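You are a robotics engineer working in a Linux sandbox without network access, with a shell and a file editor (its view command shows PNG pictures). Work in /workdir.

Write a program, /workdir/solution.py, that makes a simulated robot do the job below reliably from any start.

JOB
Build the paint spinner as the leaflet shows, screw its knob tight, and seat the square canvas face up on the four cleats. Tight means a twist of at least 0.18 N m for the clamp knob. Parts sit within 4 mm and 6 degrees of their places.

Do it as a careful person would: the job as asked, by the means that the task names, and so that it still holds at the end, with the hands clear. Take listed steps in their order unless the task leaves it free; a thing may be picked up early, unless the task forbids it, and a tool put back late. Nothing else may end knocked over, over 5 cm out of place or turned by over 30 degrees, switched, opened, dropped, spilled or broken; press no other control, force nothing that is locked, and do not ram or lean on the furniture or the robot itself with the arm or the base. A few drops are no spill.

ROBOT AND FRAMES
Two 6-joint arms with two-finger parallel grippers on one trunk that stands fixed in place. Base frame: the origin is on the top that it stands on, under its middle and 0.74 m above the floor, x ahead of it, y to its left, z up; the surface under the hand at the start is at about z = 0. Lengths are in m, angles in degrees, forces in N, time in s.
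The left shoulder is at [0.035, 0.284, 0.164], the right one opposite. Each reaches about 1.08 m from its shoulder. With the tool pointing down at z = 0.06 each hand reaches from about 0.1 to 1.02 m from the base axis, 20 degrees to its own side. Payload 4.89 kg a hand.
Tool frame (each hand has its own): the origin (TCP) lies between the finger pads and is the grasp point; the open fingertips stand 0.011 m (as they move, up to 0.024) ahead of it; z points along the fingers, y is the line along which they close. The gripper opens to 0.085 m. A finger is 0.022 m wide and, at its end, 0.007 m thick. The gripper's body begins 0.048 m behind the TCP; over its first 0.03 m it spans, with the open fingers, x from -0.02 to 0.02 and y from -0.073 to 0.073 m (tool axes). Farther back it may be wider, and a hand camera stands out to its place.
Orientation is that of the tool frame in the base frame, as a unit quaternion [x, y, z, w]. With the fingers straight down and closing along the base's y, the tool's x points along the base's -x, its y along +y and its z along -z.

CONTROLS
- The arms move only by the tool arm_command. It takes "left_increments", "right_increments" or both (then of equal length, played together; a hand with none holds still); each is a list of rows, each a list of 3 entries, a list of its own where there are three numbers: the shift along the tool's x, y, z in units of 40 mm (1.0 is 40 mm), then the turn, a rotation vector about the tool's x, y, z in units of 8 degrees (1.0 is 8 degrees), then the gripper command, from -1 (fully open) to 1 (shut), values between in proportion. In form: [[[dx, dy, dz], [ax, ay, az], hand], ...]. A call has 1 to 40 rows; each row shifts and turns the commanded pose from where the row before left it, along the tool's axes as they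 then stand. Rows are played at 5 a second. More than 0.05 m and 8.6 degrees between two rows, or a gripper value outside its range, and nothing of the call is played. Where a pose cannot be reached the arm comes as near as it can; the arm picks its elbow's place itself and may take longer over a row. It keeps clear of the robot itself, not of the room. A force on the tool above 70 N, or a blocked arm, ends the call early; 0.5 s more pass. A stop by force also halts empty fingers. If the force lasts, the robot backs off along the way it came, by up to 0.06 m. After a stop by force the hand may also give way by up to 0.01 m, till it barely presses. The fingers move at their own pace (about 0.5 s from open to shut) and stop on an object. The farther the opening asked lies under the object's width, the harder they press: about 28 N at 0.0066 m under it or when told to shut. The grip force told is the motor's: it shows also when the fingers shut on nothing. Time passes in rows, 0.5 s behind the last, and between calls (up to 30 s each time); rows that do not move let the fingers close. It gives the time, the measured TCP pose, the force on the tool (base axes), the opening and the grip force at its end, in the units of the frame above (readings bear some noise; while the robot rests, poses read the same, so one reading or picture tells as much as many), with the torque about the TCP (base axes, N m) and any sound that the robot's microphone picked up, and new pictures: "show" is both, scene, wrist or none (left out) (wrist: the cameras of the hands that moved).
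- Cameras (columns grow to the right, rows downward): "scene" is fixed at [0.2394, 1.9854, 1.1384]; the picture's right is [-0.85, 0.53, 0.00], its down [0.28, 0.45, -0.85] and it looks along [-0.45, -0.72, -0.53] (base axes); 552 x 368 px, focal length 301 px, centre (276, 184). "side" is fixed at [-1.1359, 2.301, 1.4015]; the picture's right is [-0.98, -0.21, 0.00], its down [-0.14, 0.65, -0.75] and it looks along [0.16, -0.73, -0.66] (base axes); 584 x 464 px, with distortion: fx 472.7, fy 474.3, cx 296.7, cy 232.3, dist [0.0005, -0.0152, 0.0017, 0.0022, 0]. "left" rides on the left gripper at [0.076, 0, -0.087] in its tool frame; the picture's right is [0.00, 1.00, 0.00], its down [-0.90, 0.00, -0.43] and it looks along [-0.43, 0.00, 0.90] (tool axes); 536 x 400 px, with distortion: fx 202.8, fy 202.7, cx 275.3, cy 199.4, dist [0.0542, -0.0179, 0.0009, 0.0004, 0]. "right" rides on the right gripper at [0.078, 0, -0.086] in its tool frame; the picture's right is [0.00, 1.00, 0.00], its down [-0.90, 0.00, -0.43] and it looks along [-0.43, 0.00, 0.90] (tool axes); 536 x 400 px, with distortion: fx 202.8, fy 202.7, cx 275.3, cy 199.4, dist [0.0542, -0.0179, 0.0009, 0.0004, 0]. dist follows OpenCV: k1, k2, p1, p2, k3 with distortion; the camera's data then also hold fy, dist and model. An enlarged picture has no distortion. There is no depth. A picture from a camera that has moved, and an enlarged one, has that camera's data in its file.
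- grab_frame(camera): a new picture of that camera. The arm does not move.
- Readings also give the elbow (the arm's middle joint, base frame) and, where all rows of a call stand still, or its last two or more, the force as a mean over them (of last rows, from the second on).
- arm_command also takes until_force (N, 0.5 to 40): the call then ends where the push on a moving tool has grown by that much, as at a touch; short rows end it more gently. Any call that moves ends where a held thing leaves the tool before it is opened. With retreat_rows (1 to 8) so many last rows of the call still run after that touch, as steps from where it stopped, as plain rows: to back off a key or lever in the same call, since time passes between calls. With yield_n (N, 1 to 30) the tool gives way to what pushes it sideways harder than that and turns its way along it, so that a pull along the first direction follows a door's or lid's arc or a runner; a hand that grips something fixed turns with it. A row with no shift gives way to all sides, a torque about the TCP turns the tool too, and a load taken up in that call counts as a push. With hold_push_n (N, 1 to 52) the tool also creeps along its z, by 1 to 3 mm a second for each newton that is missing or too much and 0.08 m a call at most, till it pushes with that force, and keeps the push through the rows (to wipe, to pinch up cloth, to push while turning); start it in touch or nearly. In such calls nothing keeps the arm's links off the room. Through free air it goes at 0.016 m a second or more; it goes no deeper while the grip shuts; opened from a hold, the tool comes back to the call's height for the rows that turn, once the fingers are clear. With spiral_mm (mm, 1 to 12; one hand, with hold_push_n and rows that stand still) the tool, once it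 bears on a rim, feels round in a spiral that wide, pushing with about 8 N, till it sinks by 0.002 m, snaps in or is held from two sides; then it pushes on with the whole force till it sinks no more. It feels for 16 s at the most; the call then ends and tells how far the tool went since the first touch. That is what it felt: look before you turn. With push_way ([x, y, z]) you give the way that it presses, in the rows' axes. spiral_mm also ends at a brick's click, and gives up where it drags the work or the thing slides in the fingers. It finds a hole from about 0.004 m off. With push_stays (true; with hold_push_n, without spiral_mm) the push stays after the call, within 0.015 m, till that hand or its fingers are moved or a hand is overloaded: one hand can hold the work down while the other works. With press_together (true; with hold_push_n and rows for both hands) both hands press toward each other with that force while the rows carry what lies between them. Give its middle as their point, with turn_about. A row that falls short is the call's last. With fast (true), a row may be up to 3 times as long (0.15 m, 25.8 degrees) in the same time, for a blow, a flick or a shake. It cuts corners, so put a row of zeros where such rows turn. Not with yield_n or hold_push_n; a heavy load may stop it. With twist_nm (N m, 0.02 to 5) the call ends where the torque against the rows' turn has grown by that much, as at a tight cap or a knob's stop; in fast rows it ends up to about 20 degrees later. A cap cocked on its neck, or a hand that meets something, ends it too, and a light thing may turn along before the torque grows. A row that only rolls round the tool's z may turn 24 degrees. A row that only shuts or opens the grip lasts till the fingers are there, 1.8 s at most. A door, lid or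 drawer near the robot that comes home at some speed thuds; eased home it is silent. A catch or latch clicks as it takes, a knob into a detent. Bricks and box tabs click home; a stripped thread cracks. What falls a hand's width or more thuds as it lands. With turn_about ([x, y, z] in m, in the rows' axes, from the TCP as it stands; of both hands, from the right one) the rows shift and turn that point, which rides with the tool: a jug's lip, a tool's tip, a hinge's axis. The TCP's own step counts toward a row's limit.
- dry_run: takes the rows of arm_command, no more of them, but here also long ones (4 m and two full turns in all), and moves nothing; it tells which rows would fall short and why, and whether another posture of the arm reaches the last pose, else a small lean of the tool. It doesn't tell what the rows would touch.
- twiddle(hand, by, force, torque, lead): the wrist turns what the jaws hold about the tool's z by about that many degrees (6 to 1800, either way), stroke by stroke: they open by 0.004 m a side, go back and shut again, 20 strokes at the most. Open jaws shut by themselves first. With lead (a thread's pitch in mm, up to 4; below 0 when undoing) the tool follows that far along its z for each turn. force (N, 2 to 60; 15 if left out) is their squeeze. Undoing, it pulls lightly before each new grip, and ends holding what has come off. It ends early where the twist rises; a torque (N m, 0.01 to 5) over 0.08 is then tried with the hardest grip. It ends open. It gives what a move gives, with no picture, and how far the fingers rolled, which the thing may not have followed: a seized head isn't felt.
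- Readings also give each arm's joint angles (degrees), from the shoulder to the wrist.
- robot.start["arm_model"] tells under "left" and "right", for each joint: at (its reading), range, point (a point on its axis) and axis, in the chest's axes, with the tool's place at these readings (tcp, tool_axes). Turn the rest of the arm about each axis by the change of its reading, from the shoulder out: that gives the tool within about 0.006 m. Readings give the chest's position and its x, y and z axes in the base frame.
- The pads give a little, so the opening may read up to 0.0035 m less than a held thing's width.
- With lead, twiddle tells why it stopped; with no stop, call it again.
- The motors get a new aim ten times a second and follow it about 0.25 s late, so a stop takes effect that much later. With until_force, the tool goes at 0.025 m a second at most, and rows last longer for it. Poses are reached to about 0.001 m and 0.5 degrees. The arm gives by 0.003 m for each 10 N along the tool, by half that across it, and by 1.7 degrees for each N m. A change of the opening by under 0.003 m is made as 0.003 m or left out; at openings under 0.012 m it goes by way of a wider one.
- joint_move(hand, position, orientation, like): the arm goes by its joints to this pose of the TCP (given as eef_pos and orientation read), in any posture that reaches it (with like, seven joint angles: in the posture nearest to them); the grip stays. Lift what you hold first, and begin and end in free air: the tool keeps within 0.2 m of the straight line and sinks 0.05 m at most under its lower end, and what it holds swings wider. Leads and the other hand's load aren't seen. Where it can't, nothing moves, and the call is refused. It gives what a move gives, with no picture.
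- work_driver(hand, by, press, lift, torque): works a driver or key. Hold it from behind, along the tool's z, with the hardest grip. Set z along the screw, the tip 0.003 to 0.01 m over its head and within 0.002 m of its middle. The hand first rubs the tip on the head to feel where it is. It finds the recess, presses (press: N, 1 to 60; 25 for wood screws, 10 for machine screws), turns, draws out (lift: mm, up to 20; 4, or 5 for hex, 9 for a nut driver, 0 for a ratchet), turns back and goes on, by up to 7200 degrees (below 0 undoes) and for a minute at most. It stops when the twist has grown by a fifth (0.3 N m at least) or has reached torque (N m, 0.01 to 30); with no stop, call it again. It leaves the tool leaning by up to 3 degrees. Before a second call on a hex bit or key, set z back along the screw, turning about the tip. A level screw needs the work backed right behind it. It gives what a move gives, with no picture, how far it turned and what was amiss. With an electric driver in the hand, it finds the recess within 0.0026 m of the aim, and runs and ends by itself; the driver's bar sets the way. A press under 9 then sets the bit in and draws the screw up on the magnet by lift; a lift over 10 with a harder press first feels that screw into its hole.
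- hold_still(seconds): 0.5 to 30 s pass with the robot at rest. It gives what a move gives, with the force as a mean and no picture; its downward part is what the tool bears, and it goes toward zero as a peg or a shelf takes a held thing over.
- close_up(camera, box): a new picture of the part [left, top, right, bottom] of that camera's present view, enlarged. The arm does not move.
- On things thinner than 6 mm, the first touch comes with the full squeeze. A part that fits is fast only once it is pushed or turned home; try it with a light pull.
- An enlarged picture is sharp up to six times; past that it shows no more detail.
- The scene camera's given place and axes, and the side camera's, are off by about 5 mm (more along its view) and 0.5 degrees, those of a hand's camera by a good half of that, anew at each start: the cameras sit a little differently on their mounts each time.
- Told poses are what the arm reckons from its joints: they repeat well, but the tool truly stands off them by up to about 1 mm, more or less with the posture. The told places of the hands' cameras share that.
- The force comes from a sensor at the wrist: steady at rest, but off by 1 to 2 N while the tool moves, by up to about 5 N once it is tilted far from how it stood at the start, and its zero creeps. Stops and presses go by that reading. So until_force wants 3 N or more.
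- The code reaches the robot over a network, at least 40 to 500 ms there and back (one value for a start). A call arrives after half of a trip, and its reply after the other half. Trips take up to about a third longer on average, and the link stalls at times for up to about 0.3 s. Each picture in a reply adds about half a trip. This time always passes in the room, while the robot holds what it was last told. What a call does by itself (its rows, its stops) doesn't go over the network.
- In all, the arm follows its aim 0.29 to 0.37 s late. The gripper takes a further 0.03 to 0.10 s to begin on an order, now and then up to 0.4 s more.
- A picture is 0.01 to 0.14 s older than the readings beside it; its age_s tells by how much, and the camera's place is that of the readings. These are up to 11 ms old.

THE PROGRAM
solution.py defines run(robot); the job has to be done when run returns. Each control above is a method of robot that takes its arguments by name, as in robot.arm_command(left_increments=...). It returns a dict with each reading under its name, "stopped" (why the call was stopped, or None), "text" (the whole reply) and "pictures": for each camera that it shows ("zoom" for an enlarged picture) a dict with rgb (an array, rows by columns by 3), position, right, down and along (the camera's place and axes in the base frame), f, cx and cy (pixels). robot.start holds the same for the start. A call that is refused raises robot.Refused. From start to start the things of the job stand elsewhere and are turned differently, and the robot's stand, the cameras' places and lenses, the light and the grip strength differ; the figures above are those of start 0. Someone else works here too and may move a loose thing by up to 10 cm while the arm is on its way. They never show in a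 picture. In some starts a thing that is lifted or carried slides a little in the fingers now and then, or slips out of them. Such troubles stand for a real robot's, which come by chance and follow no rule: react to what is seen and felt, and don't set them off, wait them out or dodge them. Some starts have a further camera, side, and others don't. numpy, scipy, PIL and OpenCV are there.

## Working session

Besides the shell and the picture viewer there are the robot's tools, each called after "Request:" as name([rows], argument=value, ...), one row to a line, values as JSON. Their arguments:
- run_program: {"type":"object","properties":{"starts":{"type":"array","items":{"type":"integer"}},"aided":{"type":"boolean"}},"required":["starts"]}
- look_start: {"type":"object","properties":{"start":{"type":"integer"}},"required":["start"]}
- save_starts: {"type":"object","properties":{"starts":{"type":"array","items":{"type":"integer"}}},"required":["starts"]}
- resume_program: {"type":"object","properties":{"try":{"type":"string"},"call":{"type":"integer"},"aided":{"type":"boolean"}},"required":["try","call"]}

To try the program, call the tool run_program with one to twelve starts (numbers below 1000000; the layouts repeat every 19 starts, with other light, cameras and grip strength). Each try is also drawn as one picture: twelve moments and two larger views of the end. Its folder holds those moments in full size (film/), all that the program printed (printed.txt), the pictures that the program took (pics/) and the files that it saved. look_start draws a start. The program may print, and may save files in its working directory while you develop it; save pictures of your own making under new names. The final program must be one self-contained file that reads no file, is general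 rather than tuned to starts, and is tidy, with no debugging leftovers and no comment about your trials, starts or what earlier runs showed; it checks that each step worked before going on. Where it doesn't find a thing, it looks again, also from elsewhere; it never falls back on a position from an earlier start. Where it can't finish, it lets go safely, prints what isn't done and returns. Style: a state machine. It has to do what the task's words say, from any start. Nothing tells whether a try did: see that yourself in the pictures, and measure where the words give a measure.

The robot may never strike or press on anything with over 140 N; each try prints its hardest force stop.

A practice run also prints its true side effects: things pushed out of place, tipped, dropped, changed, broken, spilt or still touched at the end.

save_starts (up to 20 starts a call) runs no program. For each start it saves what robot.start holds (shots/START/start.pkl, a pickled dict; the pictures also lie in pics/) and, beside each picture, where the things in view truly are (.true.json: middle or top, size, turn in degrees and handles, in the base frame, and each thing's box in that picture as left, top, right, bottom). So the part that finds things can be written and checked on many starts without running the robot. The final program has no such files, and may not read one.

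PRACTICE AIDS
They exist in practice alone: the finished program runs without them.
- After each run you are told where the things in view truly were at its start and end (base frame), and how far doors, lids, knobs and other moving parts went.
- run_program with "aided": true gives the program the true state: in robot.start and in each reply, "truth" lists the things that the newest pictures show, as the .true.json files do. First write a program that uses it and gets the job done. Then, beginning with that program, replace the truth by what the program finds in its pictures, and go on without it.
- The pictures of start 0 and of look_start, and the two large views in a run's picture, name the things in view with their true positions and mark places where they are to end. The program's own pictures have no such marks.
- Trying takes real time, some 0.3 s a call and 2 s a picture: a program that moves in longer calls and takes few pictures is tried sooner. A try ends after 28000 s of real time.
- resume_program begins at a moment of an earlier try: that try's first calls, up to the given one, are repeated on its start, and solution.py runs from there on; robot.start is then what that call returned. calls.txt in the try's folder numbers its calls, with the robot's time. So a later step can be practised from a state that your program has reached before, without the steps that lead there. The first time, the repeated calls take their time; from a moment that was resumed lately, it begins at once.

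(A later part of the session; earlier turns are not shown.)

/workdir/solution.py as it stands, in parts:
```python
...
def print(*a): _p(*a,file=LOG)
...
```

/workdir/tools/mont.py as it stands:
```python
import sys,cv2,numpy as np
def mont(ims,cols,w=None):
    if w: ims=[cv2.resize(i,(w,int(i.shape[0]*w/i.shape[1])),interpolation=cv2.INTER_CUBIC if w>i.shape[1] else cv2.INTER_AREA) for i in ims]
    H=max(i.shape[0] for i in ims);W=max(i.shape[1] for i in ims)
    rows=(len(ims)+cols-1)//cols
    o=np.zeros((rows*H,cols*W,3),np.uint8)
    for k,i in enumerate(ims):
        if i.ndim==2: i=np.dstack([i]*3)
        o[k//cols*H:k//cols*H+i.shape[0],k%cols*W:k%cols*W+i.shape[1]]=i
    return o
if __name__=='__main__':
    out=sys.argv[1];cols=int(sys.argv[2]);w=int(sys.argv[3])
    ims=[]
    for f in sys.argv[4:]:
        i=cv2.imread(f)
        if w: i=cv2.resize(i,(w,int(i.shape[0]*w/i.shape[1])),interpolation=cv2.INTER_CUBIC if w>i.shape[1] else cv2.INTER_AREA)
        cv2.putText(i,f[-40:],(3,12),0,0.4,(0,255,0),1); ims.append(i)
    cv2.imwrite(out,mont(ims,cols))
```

View /workdir/pics/m1.png

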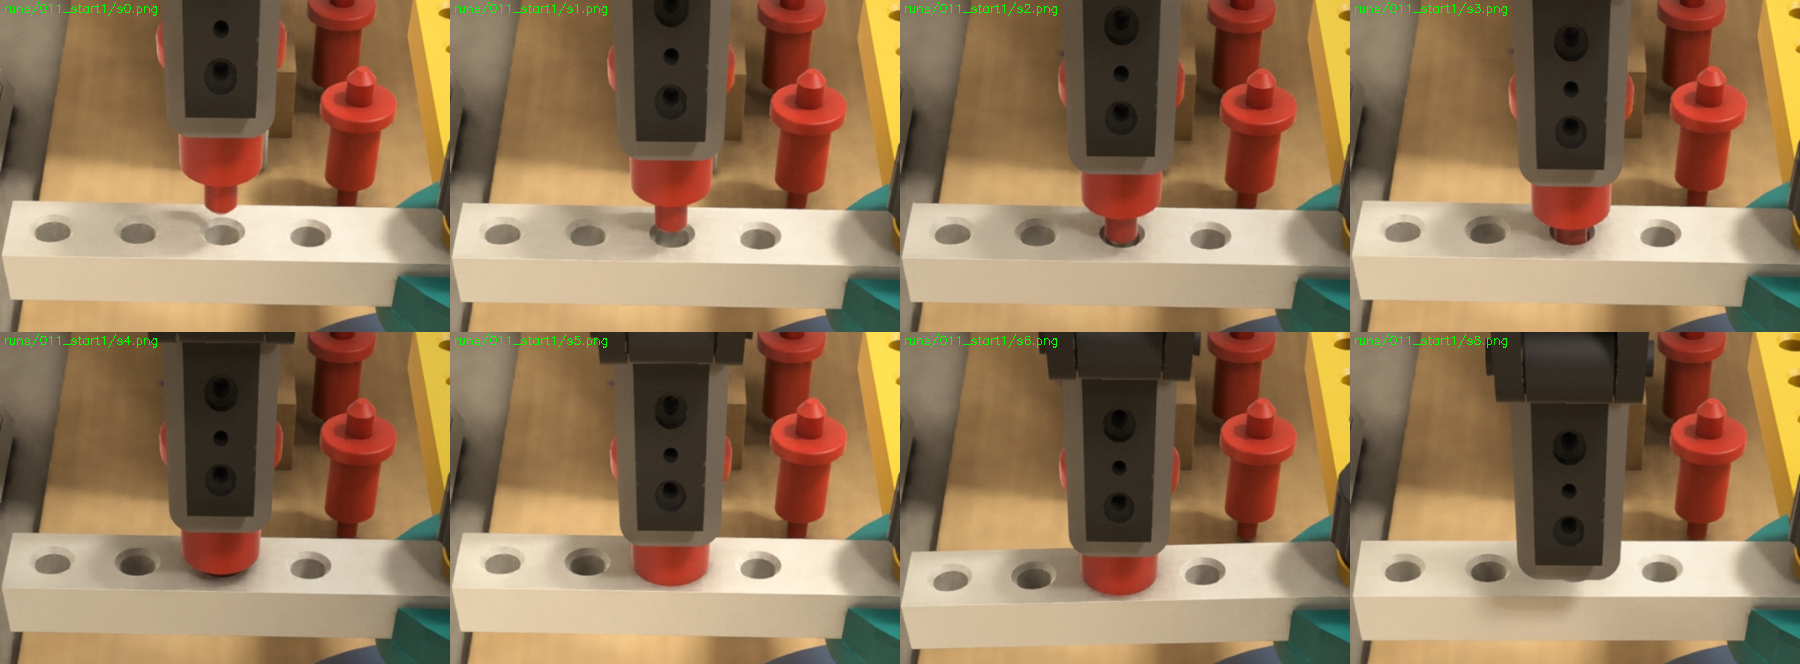

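```bash
cd /workdir
mkdir -p src; cat > src/a_head.py <<'E'
"""Builds the paint spinner of the leaflet, tightens its knob and seats the canvas on the cleats.

Poses are 4 x 4 matrices in the base frame, lengths are in metres, angles in degrees.  A part's own
frame has its origin in the middle of its underside and z pointing up, as it sits in the spinner.
"""
import itertools

import cv2
import numpy as np
from scipy.optimize import least_squares
from scipy.spatial import ConvexHull
from scipy.spatial.transform import Rotation

MM = 0.001
UP = np.array([0.0, 0.0, 1.0])


class Trouble(Exception):
    """A step did not work out."""


class Dropped(Trouble):
    """The held part has left the fingers."""


# ---------------------------------------------------------------------------------------- geometry

def unit(v):
    v = np.asarray(v, float)
    return v / np.maximum(np.linalg.norm(v, axis=-1, keepdims=True), 1e-12)


def norm(v):
    return float(np.linalg.norm(v))


def pose(position=(0, 0, 0), rotation=np.eye(3)):
    result = np.eye(4)
    result[:3, :3], result[:3, 3] = rotation, position
    return result


def inverse(t):
    return pose(-t[:3, :3].T @ t[:3, 3], t[:3, :3].T)


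def apply(t, points):
    return np.asarray(points, float) @ t[:3, :3].T + t[:3, 3]


def shifted(t, by):
    return pose(t[:3, 3] + by, t[:3, :3])


def turn(vector):
    """The rotation matrix of a rotation vector given in degrees."""
    return cv2.Rodrigues(np.radians(np.asarray(vector, float)))[0]


def turn_vector(rotation):
    return Rotation.from_matrix(rotation).as_rotvec(degrees=True)


def heading(azimuth):
    return np.array([np.cos(np.radians(azimuth)), np.sin(np.radians(azimuth)), 0.0])


def azimuth_of(v):
    return float(np.degrees(np.arctan2(v[1], v[0])))


def angle_between(a, b):
    return float(np.degrees(np.arccos(np.clip(unit(a) @ unit(b), -1, 1))))


def swing(a, b):
    """The shortest rotation that takes direction a to direction b."""
    axis = np.cross(a, b)
    return turn(unit(axis if norm(axis) > 1e-9 else (1, 0, 0)) * angle_between(a, b))


def wrap(angle, period=360.0):
    return (angle + period / 2) % period - period / 2


def upright(position, yaw=0.0):
    return pose(position, turn((0, 0, yaw)))


def tilt_of(t):
    return angle_between(t[:3, 2], UP)


def yaw_of(t):
    return azimuth_of(t[:3, 0])


def tool_down(yaw=0.0, pitch=0.0):
    """Fingers down, the camera looking toward `yaw`; `pitch` swings the fingertips that way too."""
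    return turn((0, 0, yaw)) @ turn((0, -pitch, 0)) @ np.diag([-1.0, 1.0, -1.0])

E
cat > src/b_arm.py <<'E'

# -------------------------------------------------------------------------------------------- arms

FULL_OPENING = 0.085
JOINTS = (0, 1, 3, 4, 5, 6)         # of the seven that are told, the third does not move


def fingertip_reach(opening):
    """How far the fingertips stand ahead of the TCP; they swing forward as they close."""
    return float(np.interp(opening, (0, 0.015, 0.03, 0.045, 0.06, 0.072, 0.085),
                           (0.024, 0.0243, 0.0237, 0.022, 0.0192, 0.016, 0.0112)))


class Kinematics:
    """Closed-form model of one six-joint arm, with its lengths taken from the robot's arm model."""

    def __init__(self, model, chest):
        points, axes = np.array(model["point"]) + chest, np.array(model["axis"])
        across = axes[1]
        self.side = -np.sign(axes[0][2])
        self.base = points[0]
        self.upper = norm(np.cross(points[3] - points[1], across))
        self.fore = norm(np.cross(points[4] - points[3], across))
        self.offset = abs((points[5] - points[0]) @ across)
        self.wrist = abs((points[6] - points[5]) @ axes[5])
        self.hand = abs((np.array(model["tcp"]) + chest - points[5]) @ axes[6])
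        self.limits = np.array(model["range"])[list(JOINTS)]

    def _plane(self, first_joint):
        ahead = heading(-self.side * first_joint)
        return ahead, self.side * np.array([ahead[1], -ahead[0], 0.0])

    def _chain(self, q):
        ahead, inward = self._plane(q[0])
        lift, bend, pitch, roll = np.radians([q[1], q[1] + q[2], q[1] + q[2] - q[3], q[4]])
        elbow = self.base + self.upper * (np.cos(lift) * UP + np.sin(lift) * ahead)
        wrist = elbow + self.fore * (np.cos(bend) * UP + np.sin(bend) * ahead)
        link = np.cos(pitch) * ahead - np.sin(pitch) * UP
        along = np.cos(roll) * inward - np.sin(roll) * (np.cos(pitch) * UP + np.sin(pitch) * ahead)
        return inward, elbow, wrist, link, along

    def forward(self, q):
        inward, _, wrist, link, along = self._chain(q)
        x = turn(-self.side * q[5] * along) @ -link
        position = wrist + self.offset * inward + self.wrist * link + self.hand * along
        return pose(position, np.column_stack([x, np.cross(along, x), along]))

    def solve(self, tool, branch=1, margin=4.0):
        """Joint angles with the elbow up and the fifth joint of the sign `branch`, or None."""
        along = tool[:3, 2]
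        centre = tool[:3, 3] - self.hand * along - self.base
        radius = norm(centre[:2])
        if radius < self.offset + 0.03:
            return None
        first = wrap(-self.side * azimuth_of(centre) - np.degrees(np.arcsin(self.offset / radius)))
        ahead, inward = self._plane(first)
        pitch = np.arctan2(-branch * along @ ahead, -branch * along[2])
        link = np.cos(pitch) * ahead - np.sin(pitch) * UP
        wrist = centre - self.wrist * link
        out, up = wrist @ ahead, wrist[2]
        cosine = (out ** 2 + up ** 2 - self.upper ** 2 - self.fore ** 2) / (2 * self.upper * self.fore)
        if abs(cosine) > 0.985:
            return None
        bend = np.arccos(cosine)
        lift = np.arctan2(out, up) - np.arctan2(self.fore * np.sin(bend), self.upper + self.fore * cosine)
        roll = branch * np.arccos(np.clip(along @ inward, -1, 1))
        last = -self.side * np.arctan2(link @ tool[:3, 1], -link @ tool[:3, 0])
        q = np.r_[first, np.degrees([lift, bend, lift + bend - pitch, roll, last])]
        q[3] = self.limits[3, 0] + (q[3] - self.limits[3, 0]) % 360
        within = np.all(q > self.limits[:, 0] + margin) and np.all(q < self.limits[:, 1] - margin)
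        return q if within else None

    def spheres(self, q):
        """The links as rows of (x, y, z, radius): those up to the elbow, and those beyond it."""
        inward, elbow, wrist, link, along = self._chain(q)
        second = wrist + self.offset * inward
        third = second + self.wrist * link

        def rods(*ends):
            return np.vstack([np.c_[np.linspace(a, b, n), np.full(n, r)] for a, b, n, r in ends])

        inner = rods((self.base * (1, 1, 0), self.base + 0.02 * UP, 5, 0.068),
                     (self.base, self.base + 0.16 * inward, 5, 0.064),
                     (self.base + 0.138 * inward, elbow + 0.138 * inward, 11, 0.054),
                     (elbow, elbow + 0.16 * inward, 4, 0.064))
        outer = rods((elbow, wrist, 11, 0.045), (wrist - 0.02 * inward, second, 5, 0.043),
                     (second - 0.025 * link, third, 4, 0.043), (third - 0.025 * along, third + 0.14 * along, 6, 0.043))
        return inner, outer


class Arm:
    """One arm: its readings, the pose that it was last told, and its basic moves."""

    def __init__(self, rig, name):
        self.rig, self.name = rig, name
        start = rig.robot.start
        self.model = Kinematics(start["arm_model"][name], np.array(start["chest position"]))
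        self.aim = self.tool
        self.opening = self.width
        self.load = None            # the part in the fingers
        self.grip = None            # its pose in the tool frame
        self.camera = Camera(self, start["pictures"][name])

    def _reading(self, key):
        return self.rig.readings[f"{self.name}_{key}"]

    @property
    def tool(self):
        return pose(self._reading("eef_pos"), Rotation.from_quat(self._reading("orientation")).as_matrix())

    @property
    def joints(self):
        return np.array(self._reading("joint angles"))[list(JOINTS)]

    @property
    def branch(self):
        return 1 if self.joints[4] >= 0 else -1

    @property
    def force(self):
        return np.array(self._reading("contact_force"))

    @property
    def torque(self):
        return np.array(self._reading("ft_torque"))

    @property
    def width(self):
        return self._reading("width")

    @property
    def other(self):
        return next(arm for arm in self.rig.arms if arm is not self)

    def _rows(self, poses):
        jaws = float(np.clip(1 - 2 * self.opening / FULL_OPENING, -1, 1))
        steps = [inverse(a) @ b for a, b in zip([self.aim] + poses, poses)]
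        return [[(s[:3, 3] / 0.04).tolist(), (turn_vector(s[:3, :3]) / 8).tolist(), jaws] for s in steps]

    def _divide(self, waypoints, step):
        poses, last = [], self.aim
        for goal in waypoints:
            shift, spin = goal[:3, 3] - last[:3, 3], turn_vector(last[:3, :3].T @ goal[:3, :3])
            count = max(1, int(np.ceil(max(norm(shift) / step, norm(spin) / 8) - 1e-6)))
            poses += [pose(last[:3, 3] + shift * k, last[:3, :3] @ turn(spin * k))
                      for k in np.arange(1, count + 1) / count]
            last = goal
        return poses

    def move(self, *waypoints, step=0.03, **options):
        """Goes straight from waypoint to waypoint; tells whether something stopped the tool."""
        poses = self._divide(waypoints, step)
        for first in range(0, len(poses), 40):
            chunk = poses[first:first + 40]
            reply = self.rig.call("arm_command", **{f"{self.name}_increments": self._rows(chunk)}, **options)
            short = "out of reach" in reply["text"]
            self.aim = self.tool if reply["stopped"] or short else chunk[-1]
            if "hold_push_n" in options:
                self.aim = shifted(self.aim, UP * (self.tool[2, 3] - self.aim[2, 3]))
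            self.check_load()
            if short:
                raise Trouble(f"the {self.name} arm cannot reach its pose")
            if reply["stopped"]:
                return True
        return False

    def glide(self, *waypoints, step=0.03):
        """A move through free air, which nothing should stop."""
        if self.move(*waypoints, step=step):
            raise Trouble(f"the {self.name} arm was stopped on its way")
        self._rein_in(0.001, 0.5)

    def _rein_in(self, slack, angle_slack):
        """Keeps the reckoned aim within the given slack of where the tool is read to be."""
        shift = self.tool[:3, 3] - self.aim[:3, 3]
        spin = turn_vector(self.tool[:3, :3] @ self.aim[:3, :3].T)
        shift, spin = shift * (np.abs(shift) > slack), spin * (np.abs(spin) > angle_slack)
        shift, spin = shift - 0.3 * slack * np.sign(shift), spin - 0.3 * angle_slack * np.sign(spin)
        self.aim = pose(self.aim[:3, 3] + shift, turn(spin) @ self.aim[:3, :3])
        return bool(shift.any() or spin.any())

    def settle(self, goal, step=0.015):
        """Goes to a pose in free air as exactly as the arm's steps allow."""
        for _ in range(3):
            if self.move(goal, goal, goal, step=step):
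                raise Trouble(f"the {self.name} arm was stopped on its way")
            if not self._rein_in(0.00065, 0.4):
                break

    def jaws(self, opening):
        self.opening = opening
        self.move(self.aim)

    def steady_force(self):
        self.rig.call("hold_still", seconds=0.6)
        self.check_load()
        return self.force

    def check_load(self):
        if self.load is not None and self.width < 0.004:
            raise Dropped(f"the {self.load.name} slipped out of the fingers")


class Rig:
    """The robot with its newest readings."""

    def __init__(self, robot):
        self.robot = robot
        self.readings = robot.start
        self.left, self.right = self.arms = [Arm(self, "left"), Arm(self, "right")]

    def call(self, control, **arguments):
        try:
            reply = getattr(self.robot, control)(**arguments)
        except self.robot.Refused as refusal:
            raise Trouble(f"{control} was refused: {refusal}") from None
        if "left_eef_pos" in reply:
            self.readings = reply
        return reply

E
cat > src/c_cam.py <<'E'

# ----------------------------------------------------------------------------------------- cameras

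def told_pose(picture):
    axes = np.column_stack([picture["right"], picture["down"], picture["along"]])
    return pose(picture["position"], Rotation.from_matrix(axes).as_matrix())


class View:
    """An enlarged, undistorted picture of a hand camera, with the hand's state when it was taken."""

    def __init__(self, camera, picture, opening):
        self.camera, self.opening = camera, opening
        self.rgb = np.ascontiguousarray(picture["rgb"], np.uint8)
        self.focal, self.centre = picture["f"], np.array([picture["cx"], picture["cy"]]) - 0.5
        self.told = told_pose(picture)
        self.tool = self.told @ inverse(camera.mount)

    @property
    def pose(self):
        return self.told @ self.camera.correction

    @property
    def eye(self):
        return self.pose[:3, 3]

    def project(self, points):
        local = apply(inverse(self.pose), points)
        return self.centre + self.focal * local[..., :2] / np.maximum(local[..., 2:], 1e-4)

    def on_level(self, pixels, z):
        """Where the rays through these pixels meet the level plane at height z."""
        flat = (np.asarray(pixels, float) - self.centre) / self.focal
        rays = np.concatenate([flat, np.ones_like(flat[..., :1])], -1) @ self.pose[:3, :3].T
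        return self.eye + rays * (z - self.eye[2]) / np.minimum(rays[..., 2:], -1e-3)

    def inside(self, pixels, border=2):
        size = np.array(self.rgb.shape[1::-1])
        return np.all((pixels > border) & (pixels < size - 1 - border), axis=-1)


class Camera:
    """A hand camera; `correction` is how it truly sits on its mount."""

    def __init__(self, arm, picture):
        self.arm = arm
        self.mount = inverse(arm.tool) @ told_pose(picture)
        self.correction = np.eye(4)
        self.size = np.array(picture["rgb"].shape[1::-1])
        self.focal, self.centre = picture["f"], np.array([picture["cx"], picture["cy"]])
        self.radial = np.asarray(picture.get("dist", (0, 0)))[:2]

    def _enlarge(self, middle, share):
        half = self.size * np.clip(share, 1 / 6, 0.98) / 2
        middle = np.clip(middle, half, self.size - half)
        box = [int(round(v)) for v in (*(middle - half), *(middle + half))]
        reply = self.arm.rig.call("close_up", camera=self.arm.name, box=box)
        return View(self, reply["pictures"]["zoom"], self.arm.width)

    def look_at(self, points, margin=0.008):
        """A view that just takes in these points and a margin around them."""
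        local = apply(inverse(self.arm.tool @ self.mount @ self.correction), np.atleast_2d(points))
        depth = np.maximum(local[:, 2:], 0.03)
        flat = local[:, :2] / depth
        r2 = np.minimum((flat ** 2).sum(1, keepdims=True), 2.5)
        pixels = self.centre + self.focal * flat * (1 + self.radial[0] * r2 + self.radial[1] * r2 ** 2)
        pad = self.focal * margin / depth
        low, high = np.clip((pixels - pad).min(0), 0, self.size), np.clip((pixels + pad).max(0), 0, self.size)
        return self._enlarge((low + high) / 2, ((high - low) / self.size).max())

    def look_wide(self):
        """A view of the widest stretch that the fingers leave free."""
        return self._enlarge(np.array([self.centre[0], 0]), 0.58)

E
cat > dev/rec.py <<'E'

# ---- development only
import pickle, time, traceback
np.set_printoptions(precision=4,suppress=True,linewidth=200)
LOG=open('log.txt','w',buffering=1)
def log(*a): print(*a,file=LOG)
VIEWS=open('views.pkl','wb'); NV=[0]; TRUTH={}; TAG=['']; NC=[0]
_call=Rig.call
def call(self,control,**kw):
    r=_call(self,control,**kw); NC[0]+=1
    if r.get('truth') and r.get('pictures'): TRUTH['last']=r['truth']
    if control=='close_up':
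        arm=self.left if kw['camera']=='left' else self.right
        p=dict(r['pictures']['zoom']); p['rgb']=cv2.imencode('.png',np.ascontiguousarray(p['rgb']))[1]
        pickle.dump(dict(i=NV[0],tag=TAG[0],pic=p,hand=arm.name,mount=arm.camera.mount,corr=arm.camera.correction,width=arm.width,truth=r.get('truth'),q=arm.joints,call=NC[0]),VIEWS); VIEWS.flush(); NV[0]+=1
    elif control!='dry_run':
        opt={k:v for k,v in kw.items() if 'increments' not in k and k not in('push_way','like','position','orientation')}
        extra=[x for x in r['text'].split('\n') if not x.startswith(('left_','right_','chest','time_s','head','left joints','right joints','stopped'))]
        if (opt and control!='hold_still') or r['stopped'] or extra:
            h=kw.get('hand') or ('left' if 'left_increments' in kw else 'right')
            st=r['stopped']; st='TOUCH' if st and 'changed by as much' in st else st
            log(f'  #{NC[0]}',control[:7],h,opt,r[h+'_eef_pos'],'F',r[h+'_contact_force'],'w',r[h+'_width'],st or '',extra or '')
    return r
Rig.call=call
E
cat > dev/x_survey.py <<'E'
def run(robot):
    rig=Rig(robot); L,R=rig.arms
    for a in rig.arms: log(a.name,a.joints,a.model.solve(a.tool),a.model.forward(a.joints)[:3,3]-a.tool[:3,3])
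    def go(a,p,yaw=0,pit=0):
        T=pose(p,tool_down(yaw,pit)); q0,q1=a.joints,a.model.solve(T)
        a.glide(*[pose(a.aim[:3,3]*(1-k)+T[:3,3]*k,a.model.forward(q0*(1-k)+q1*k)[:3,:3]) for k in (.25,.5,.75,1)],step=0.045)
    for a in rig.arms: go(a,[0.42,0.38*a.model.side,0.36])
    for a in rig.arms:
        s=a.model.side; TAG[0]='survey'
        for p,pit in (((0.47,0.33,0.34),-12),((0.34,0.33,0.34),-30),((0.27,0.08,0.34),-25),((0.45,0.08,0.34),-12)):
            go(a,[p[0],p[1]*s,p[2]],0,pit); a.camera.look_wide()
        F=np.array([t for t in TRUTH['last'] if t['name']=='spinner foot'][0]['centre']); F[2]=0.065
        TAG[0]='calib'
        for yaw,off in ((0,(0.07,0.0,0.2)),(-100,(0.05,0.07,0.17)),(-100,(0.01,0,0.12)),(0,(0.02,0,0.06)),(100,(0.01,0,0.12)),(100,(0.05,-0.07,0.17))):
            Rm=tool_down(yaw-s*45); go(a,F-Rm@np.array(off),yaw-s*45); a.camera.look_at(F,0.015)
        TAG[0]='fingers'
        for w in (0.085,0.03):
            a.jaws(w); a.camera.look_at(apply(a.tool,[[0.011,y*(w/2+0.007),z] for y in(-1,1) for z in (-0.028,0.025)]),0.004)
        a.jaws(0.085)
        go(a,[0.42,0.38*a.model.side,0.36])
E
cat src/[abc]_*.py dev/rec.py dev/x_survey.py > solution.py
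```

```text
(no output)
```

Request:
run_program(starts=[17], aided=true)

```text
start 17: the program ran to its end; ended at 75 s after 54 calls; force stops 0; side effects: none; picture: runs/012_start17/film.png
truly, at the start (base frame, m): spinner foot middle [0.438, -0.061, 0.037], turned -91.0 degrees; thrust bearing middle [0.261, 0.078, 0.014], turned 11.0 degrees; spinner hub middle [0.15, 0.237, 0.027], turned -125.0 degrees; lower arm middle [0.345, 0.23, 0.015], turned -90.0 degrees; upper arm middle [0.448, 0.257, 0.015], turned -99.0 degrees; brass washer middle [0.245, -0.215, 0.019], turned -90.0 degrees; canvas cleat middle [0.378, 0.075, 0.033], turned -31.0 degrees; canvas cleat middle [0.368, -0.477, 0.012], turned -162.0 degrees; canvas cleat middle [0.492, -0.357, 0.033], turned -172.0 degrees; canvas cleat middle [0.497, -0.267, 0.033], turned 95.0 degrees; square canvas middle [0.44, -0.285, 0.085], turned -90.0 degrees; clamp knob middle [0.298, -0.032, 0.017], turned -155.0 degrees; spinner leaflet middle [0.637, -0.071, 0.133], turned -91.0 degrees; mailer leaflet middle [0.624, 0.485, 0.133], turned -90.0 degrees; spinner board middle [0.355, -0.035, 0.017], turned -90.0 degrees
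truly, at the end (base frame, m): spinner foot middle [0.438, -0.061, 0.037], turned -91.0 degrees; thrust bearing middle [0.261, 0.078, 0.014], turned 11.0 degrees; spinner hub middle [0.15, 0.237, 0.027], turned -125.0 degrees; lower arm middle [0.345, 0.23, 0.015], turned -90.0 degrees; upper arm middle [0.448, 0.257, 0.015], turned -99.0 degrees; brass washer middle [0.245, -0.215, 0.019], turned -90.0 degrees; canvas cleat middle [0.378, 0.075, 0.033], turned -31.0 degrees; canvas cleat middle [0.368, -0.477, 0.012], turned -162.0 degrees; canvas cleat middle [0.492, -0.357, 0.033], turned -172.0 degrees; canvas cleat middle [0.497, -0.267, 0.033], turned 95.0 degrees; square canvas middle [0.44, -0.285, 0.085], turned -90.0 degrees; clamp knob middle [0.298, -0.032, 0.017], turned -155.0 degrees; mailer leaflet middle [0.624, 0.485, 0.133], turned -90.0 degrees
```

```bash
cd /workdir; r=$(ls -d runs/* | tail -1); echo $r; cat $r/log.txt | cut -c1-220; python3 tools/mont.py pics/m1.png 6 330 $r/pics/*zoom.png; df -h . | tail -1
```

```text
runs/012_start17
left [ 12.6   4.   97.9 101.9  90.1  12.5] [ 12.59     4.0255  97.9085 101.9091  90.1118  12.5901] [-0.0001 -0.0001  0.0003]
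right [ -2.3   1.8  99.8 101.6  89.9  -2.3] [ -2.3018   1.7908  99.7816 101.5677  89.8855  -2.3018] [ 0.     -0.     -0.0002]
/dev/vda        252G  1.6G   80G   2% /
```

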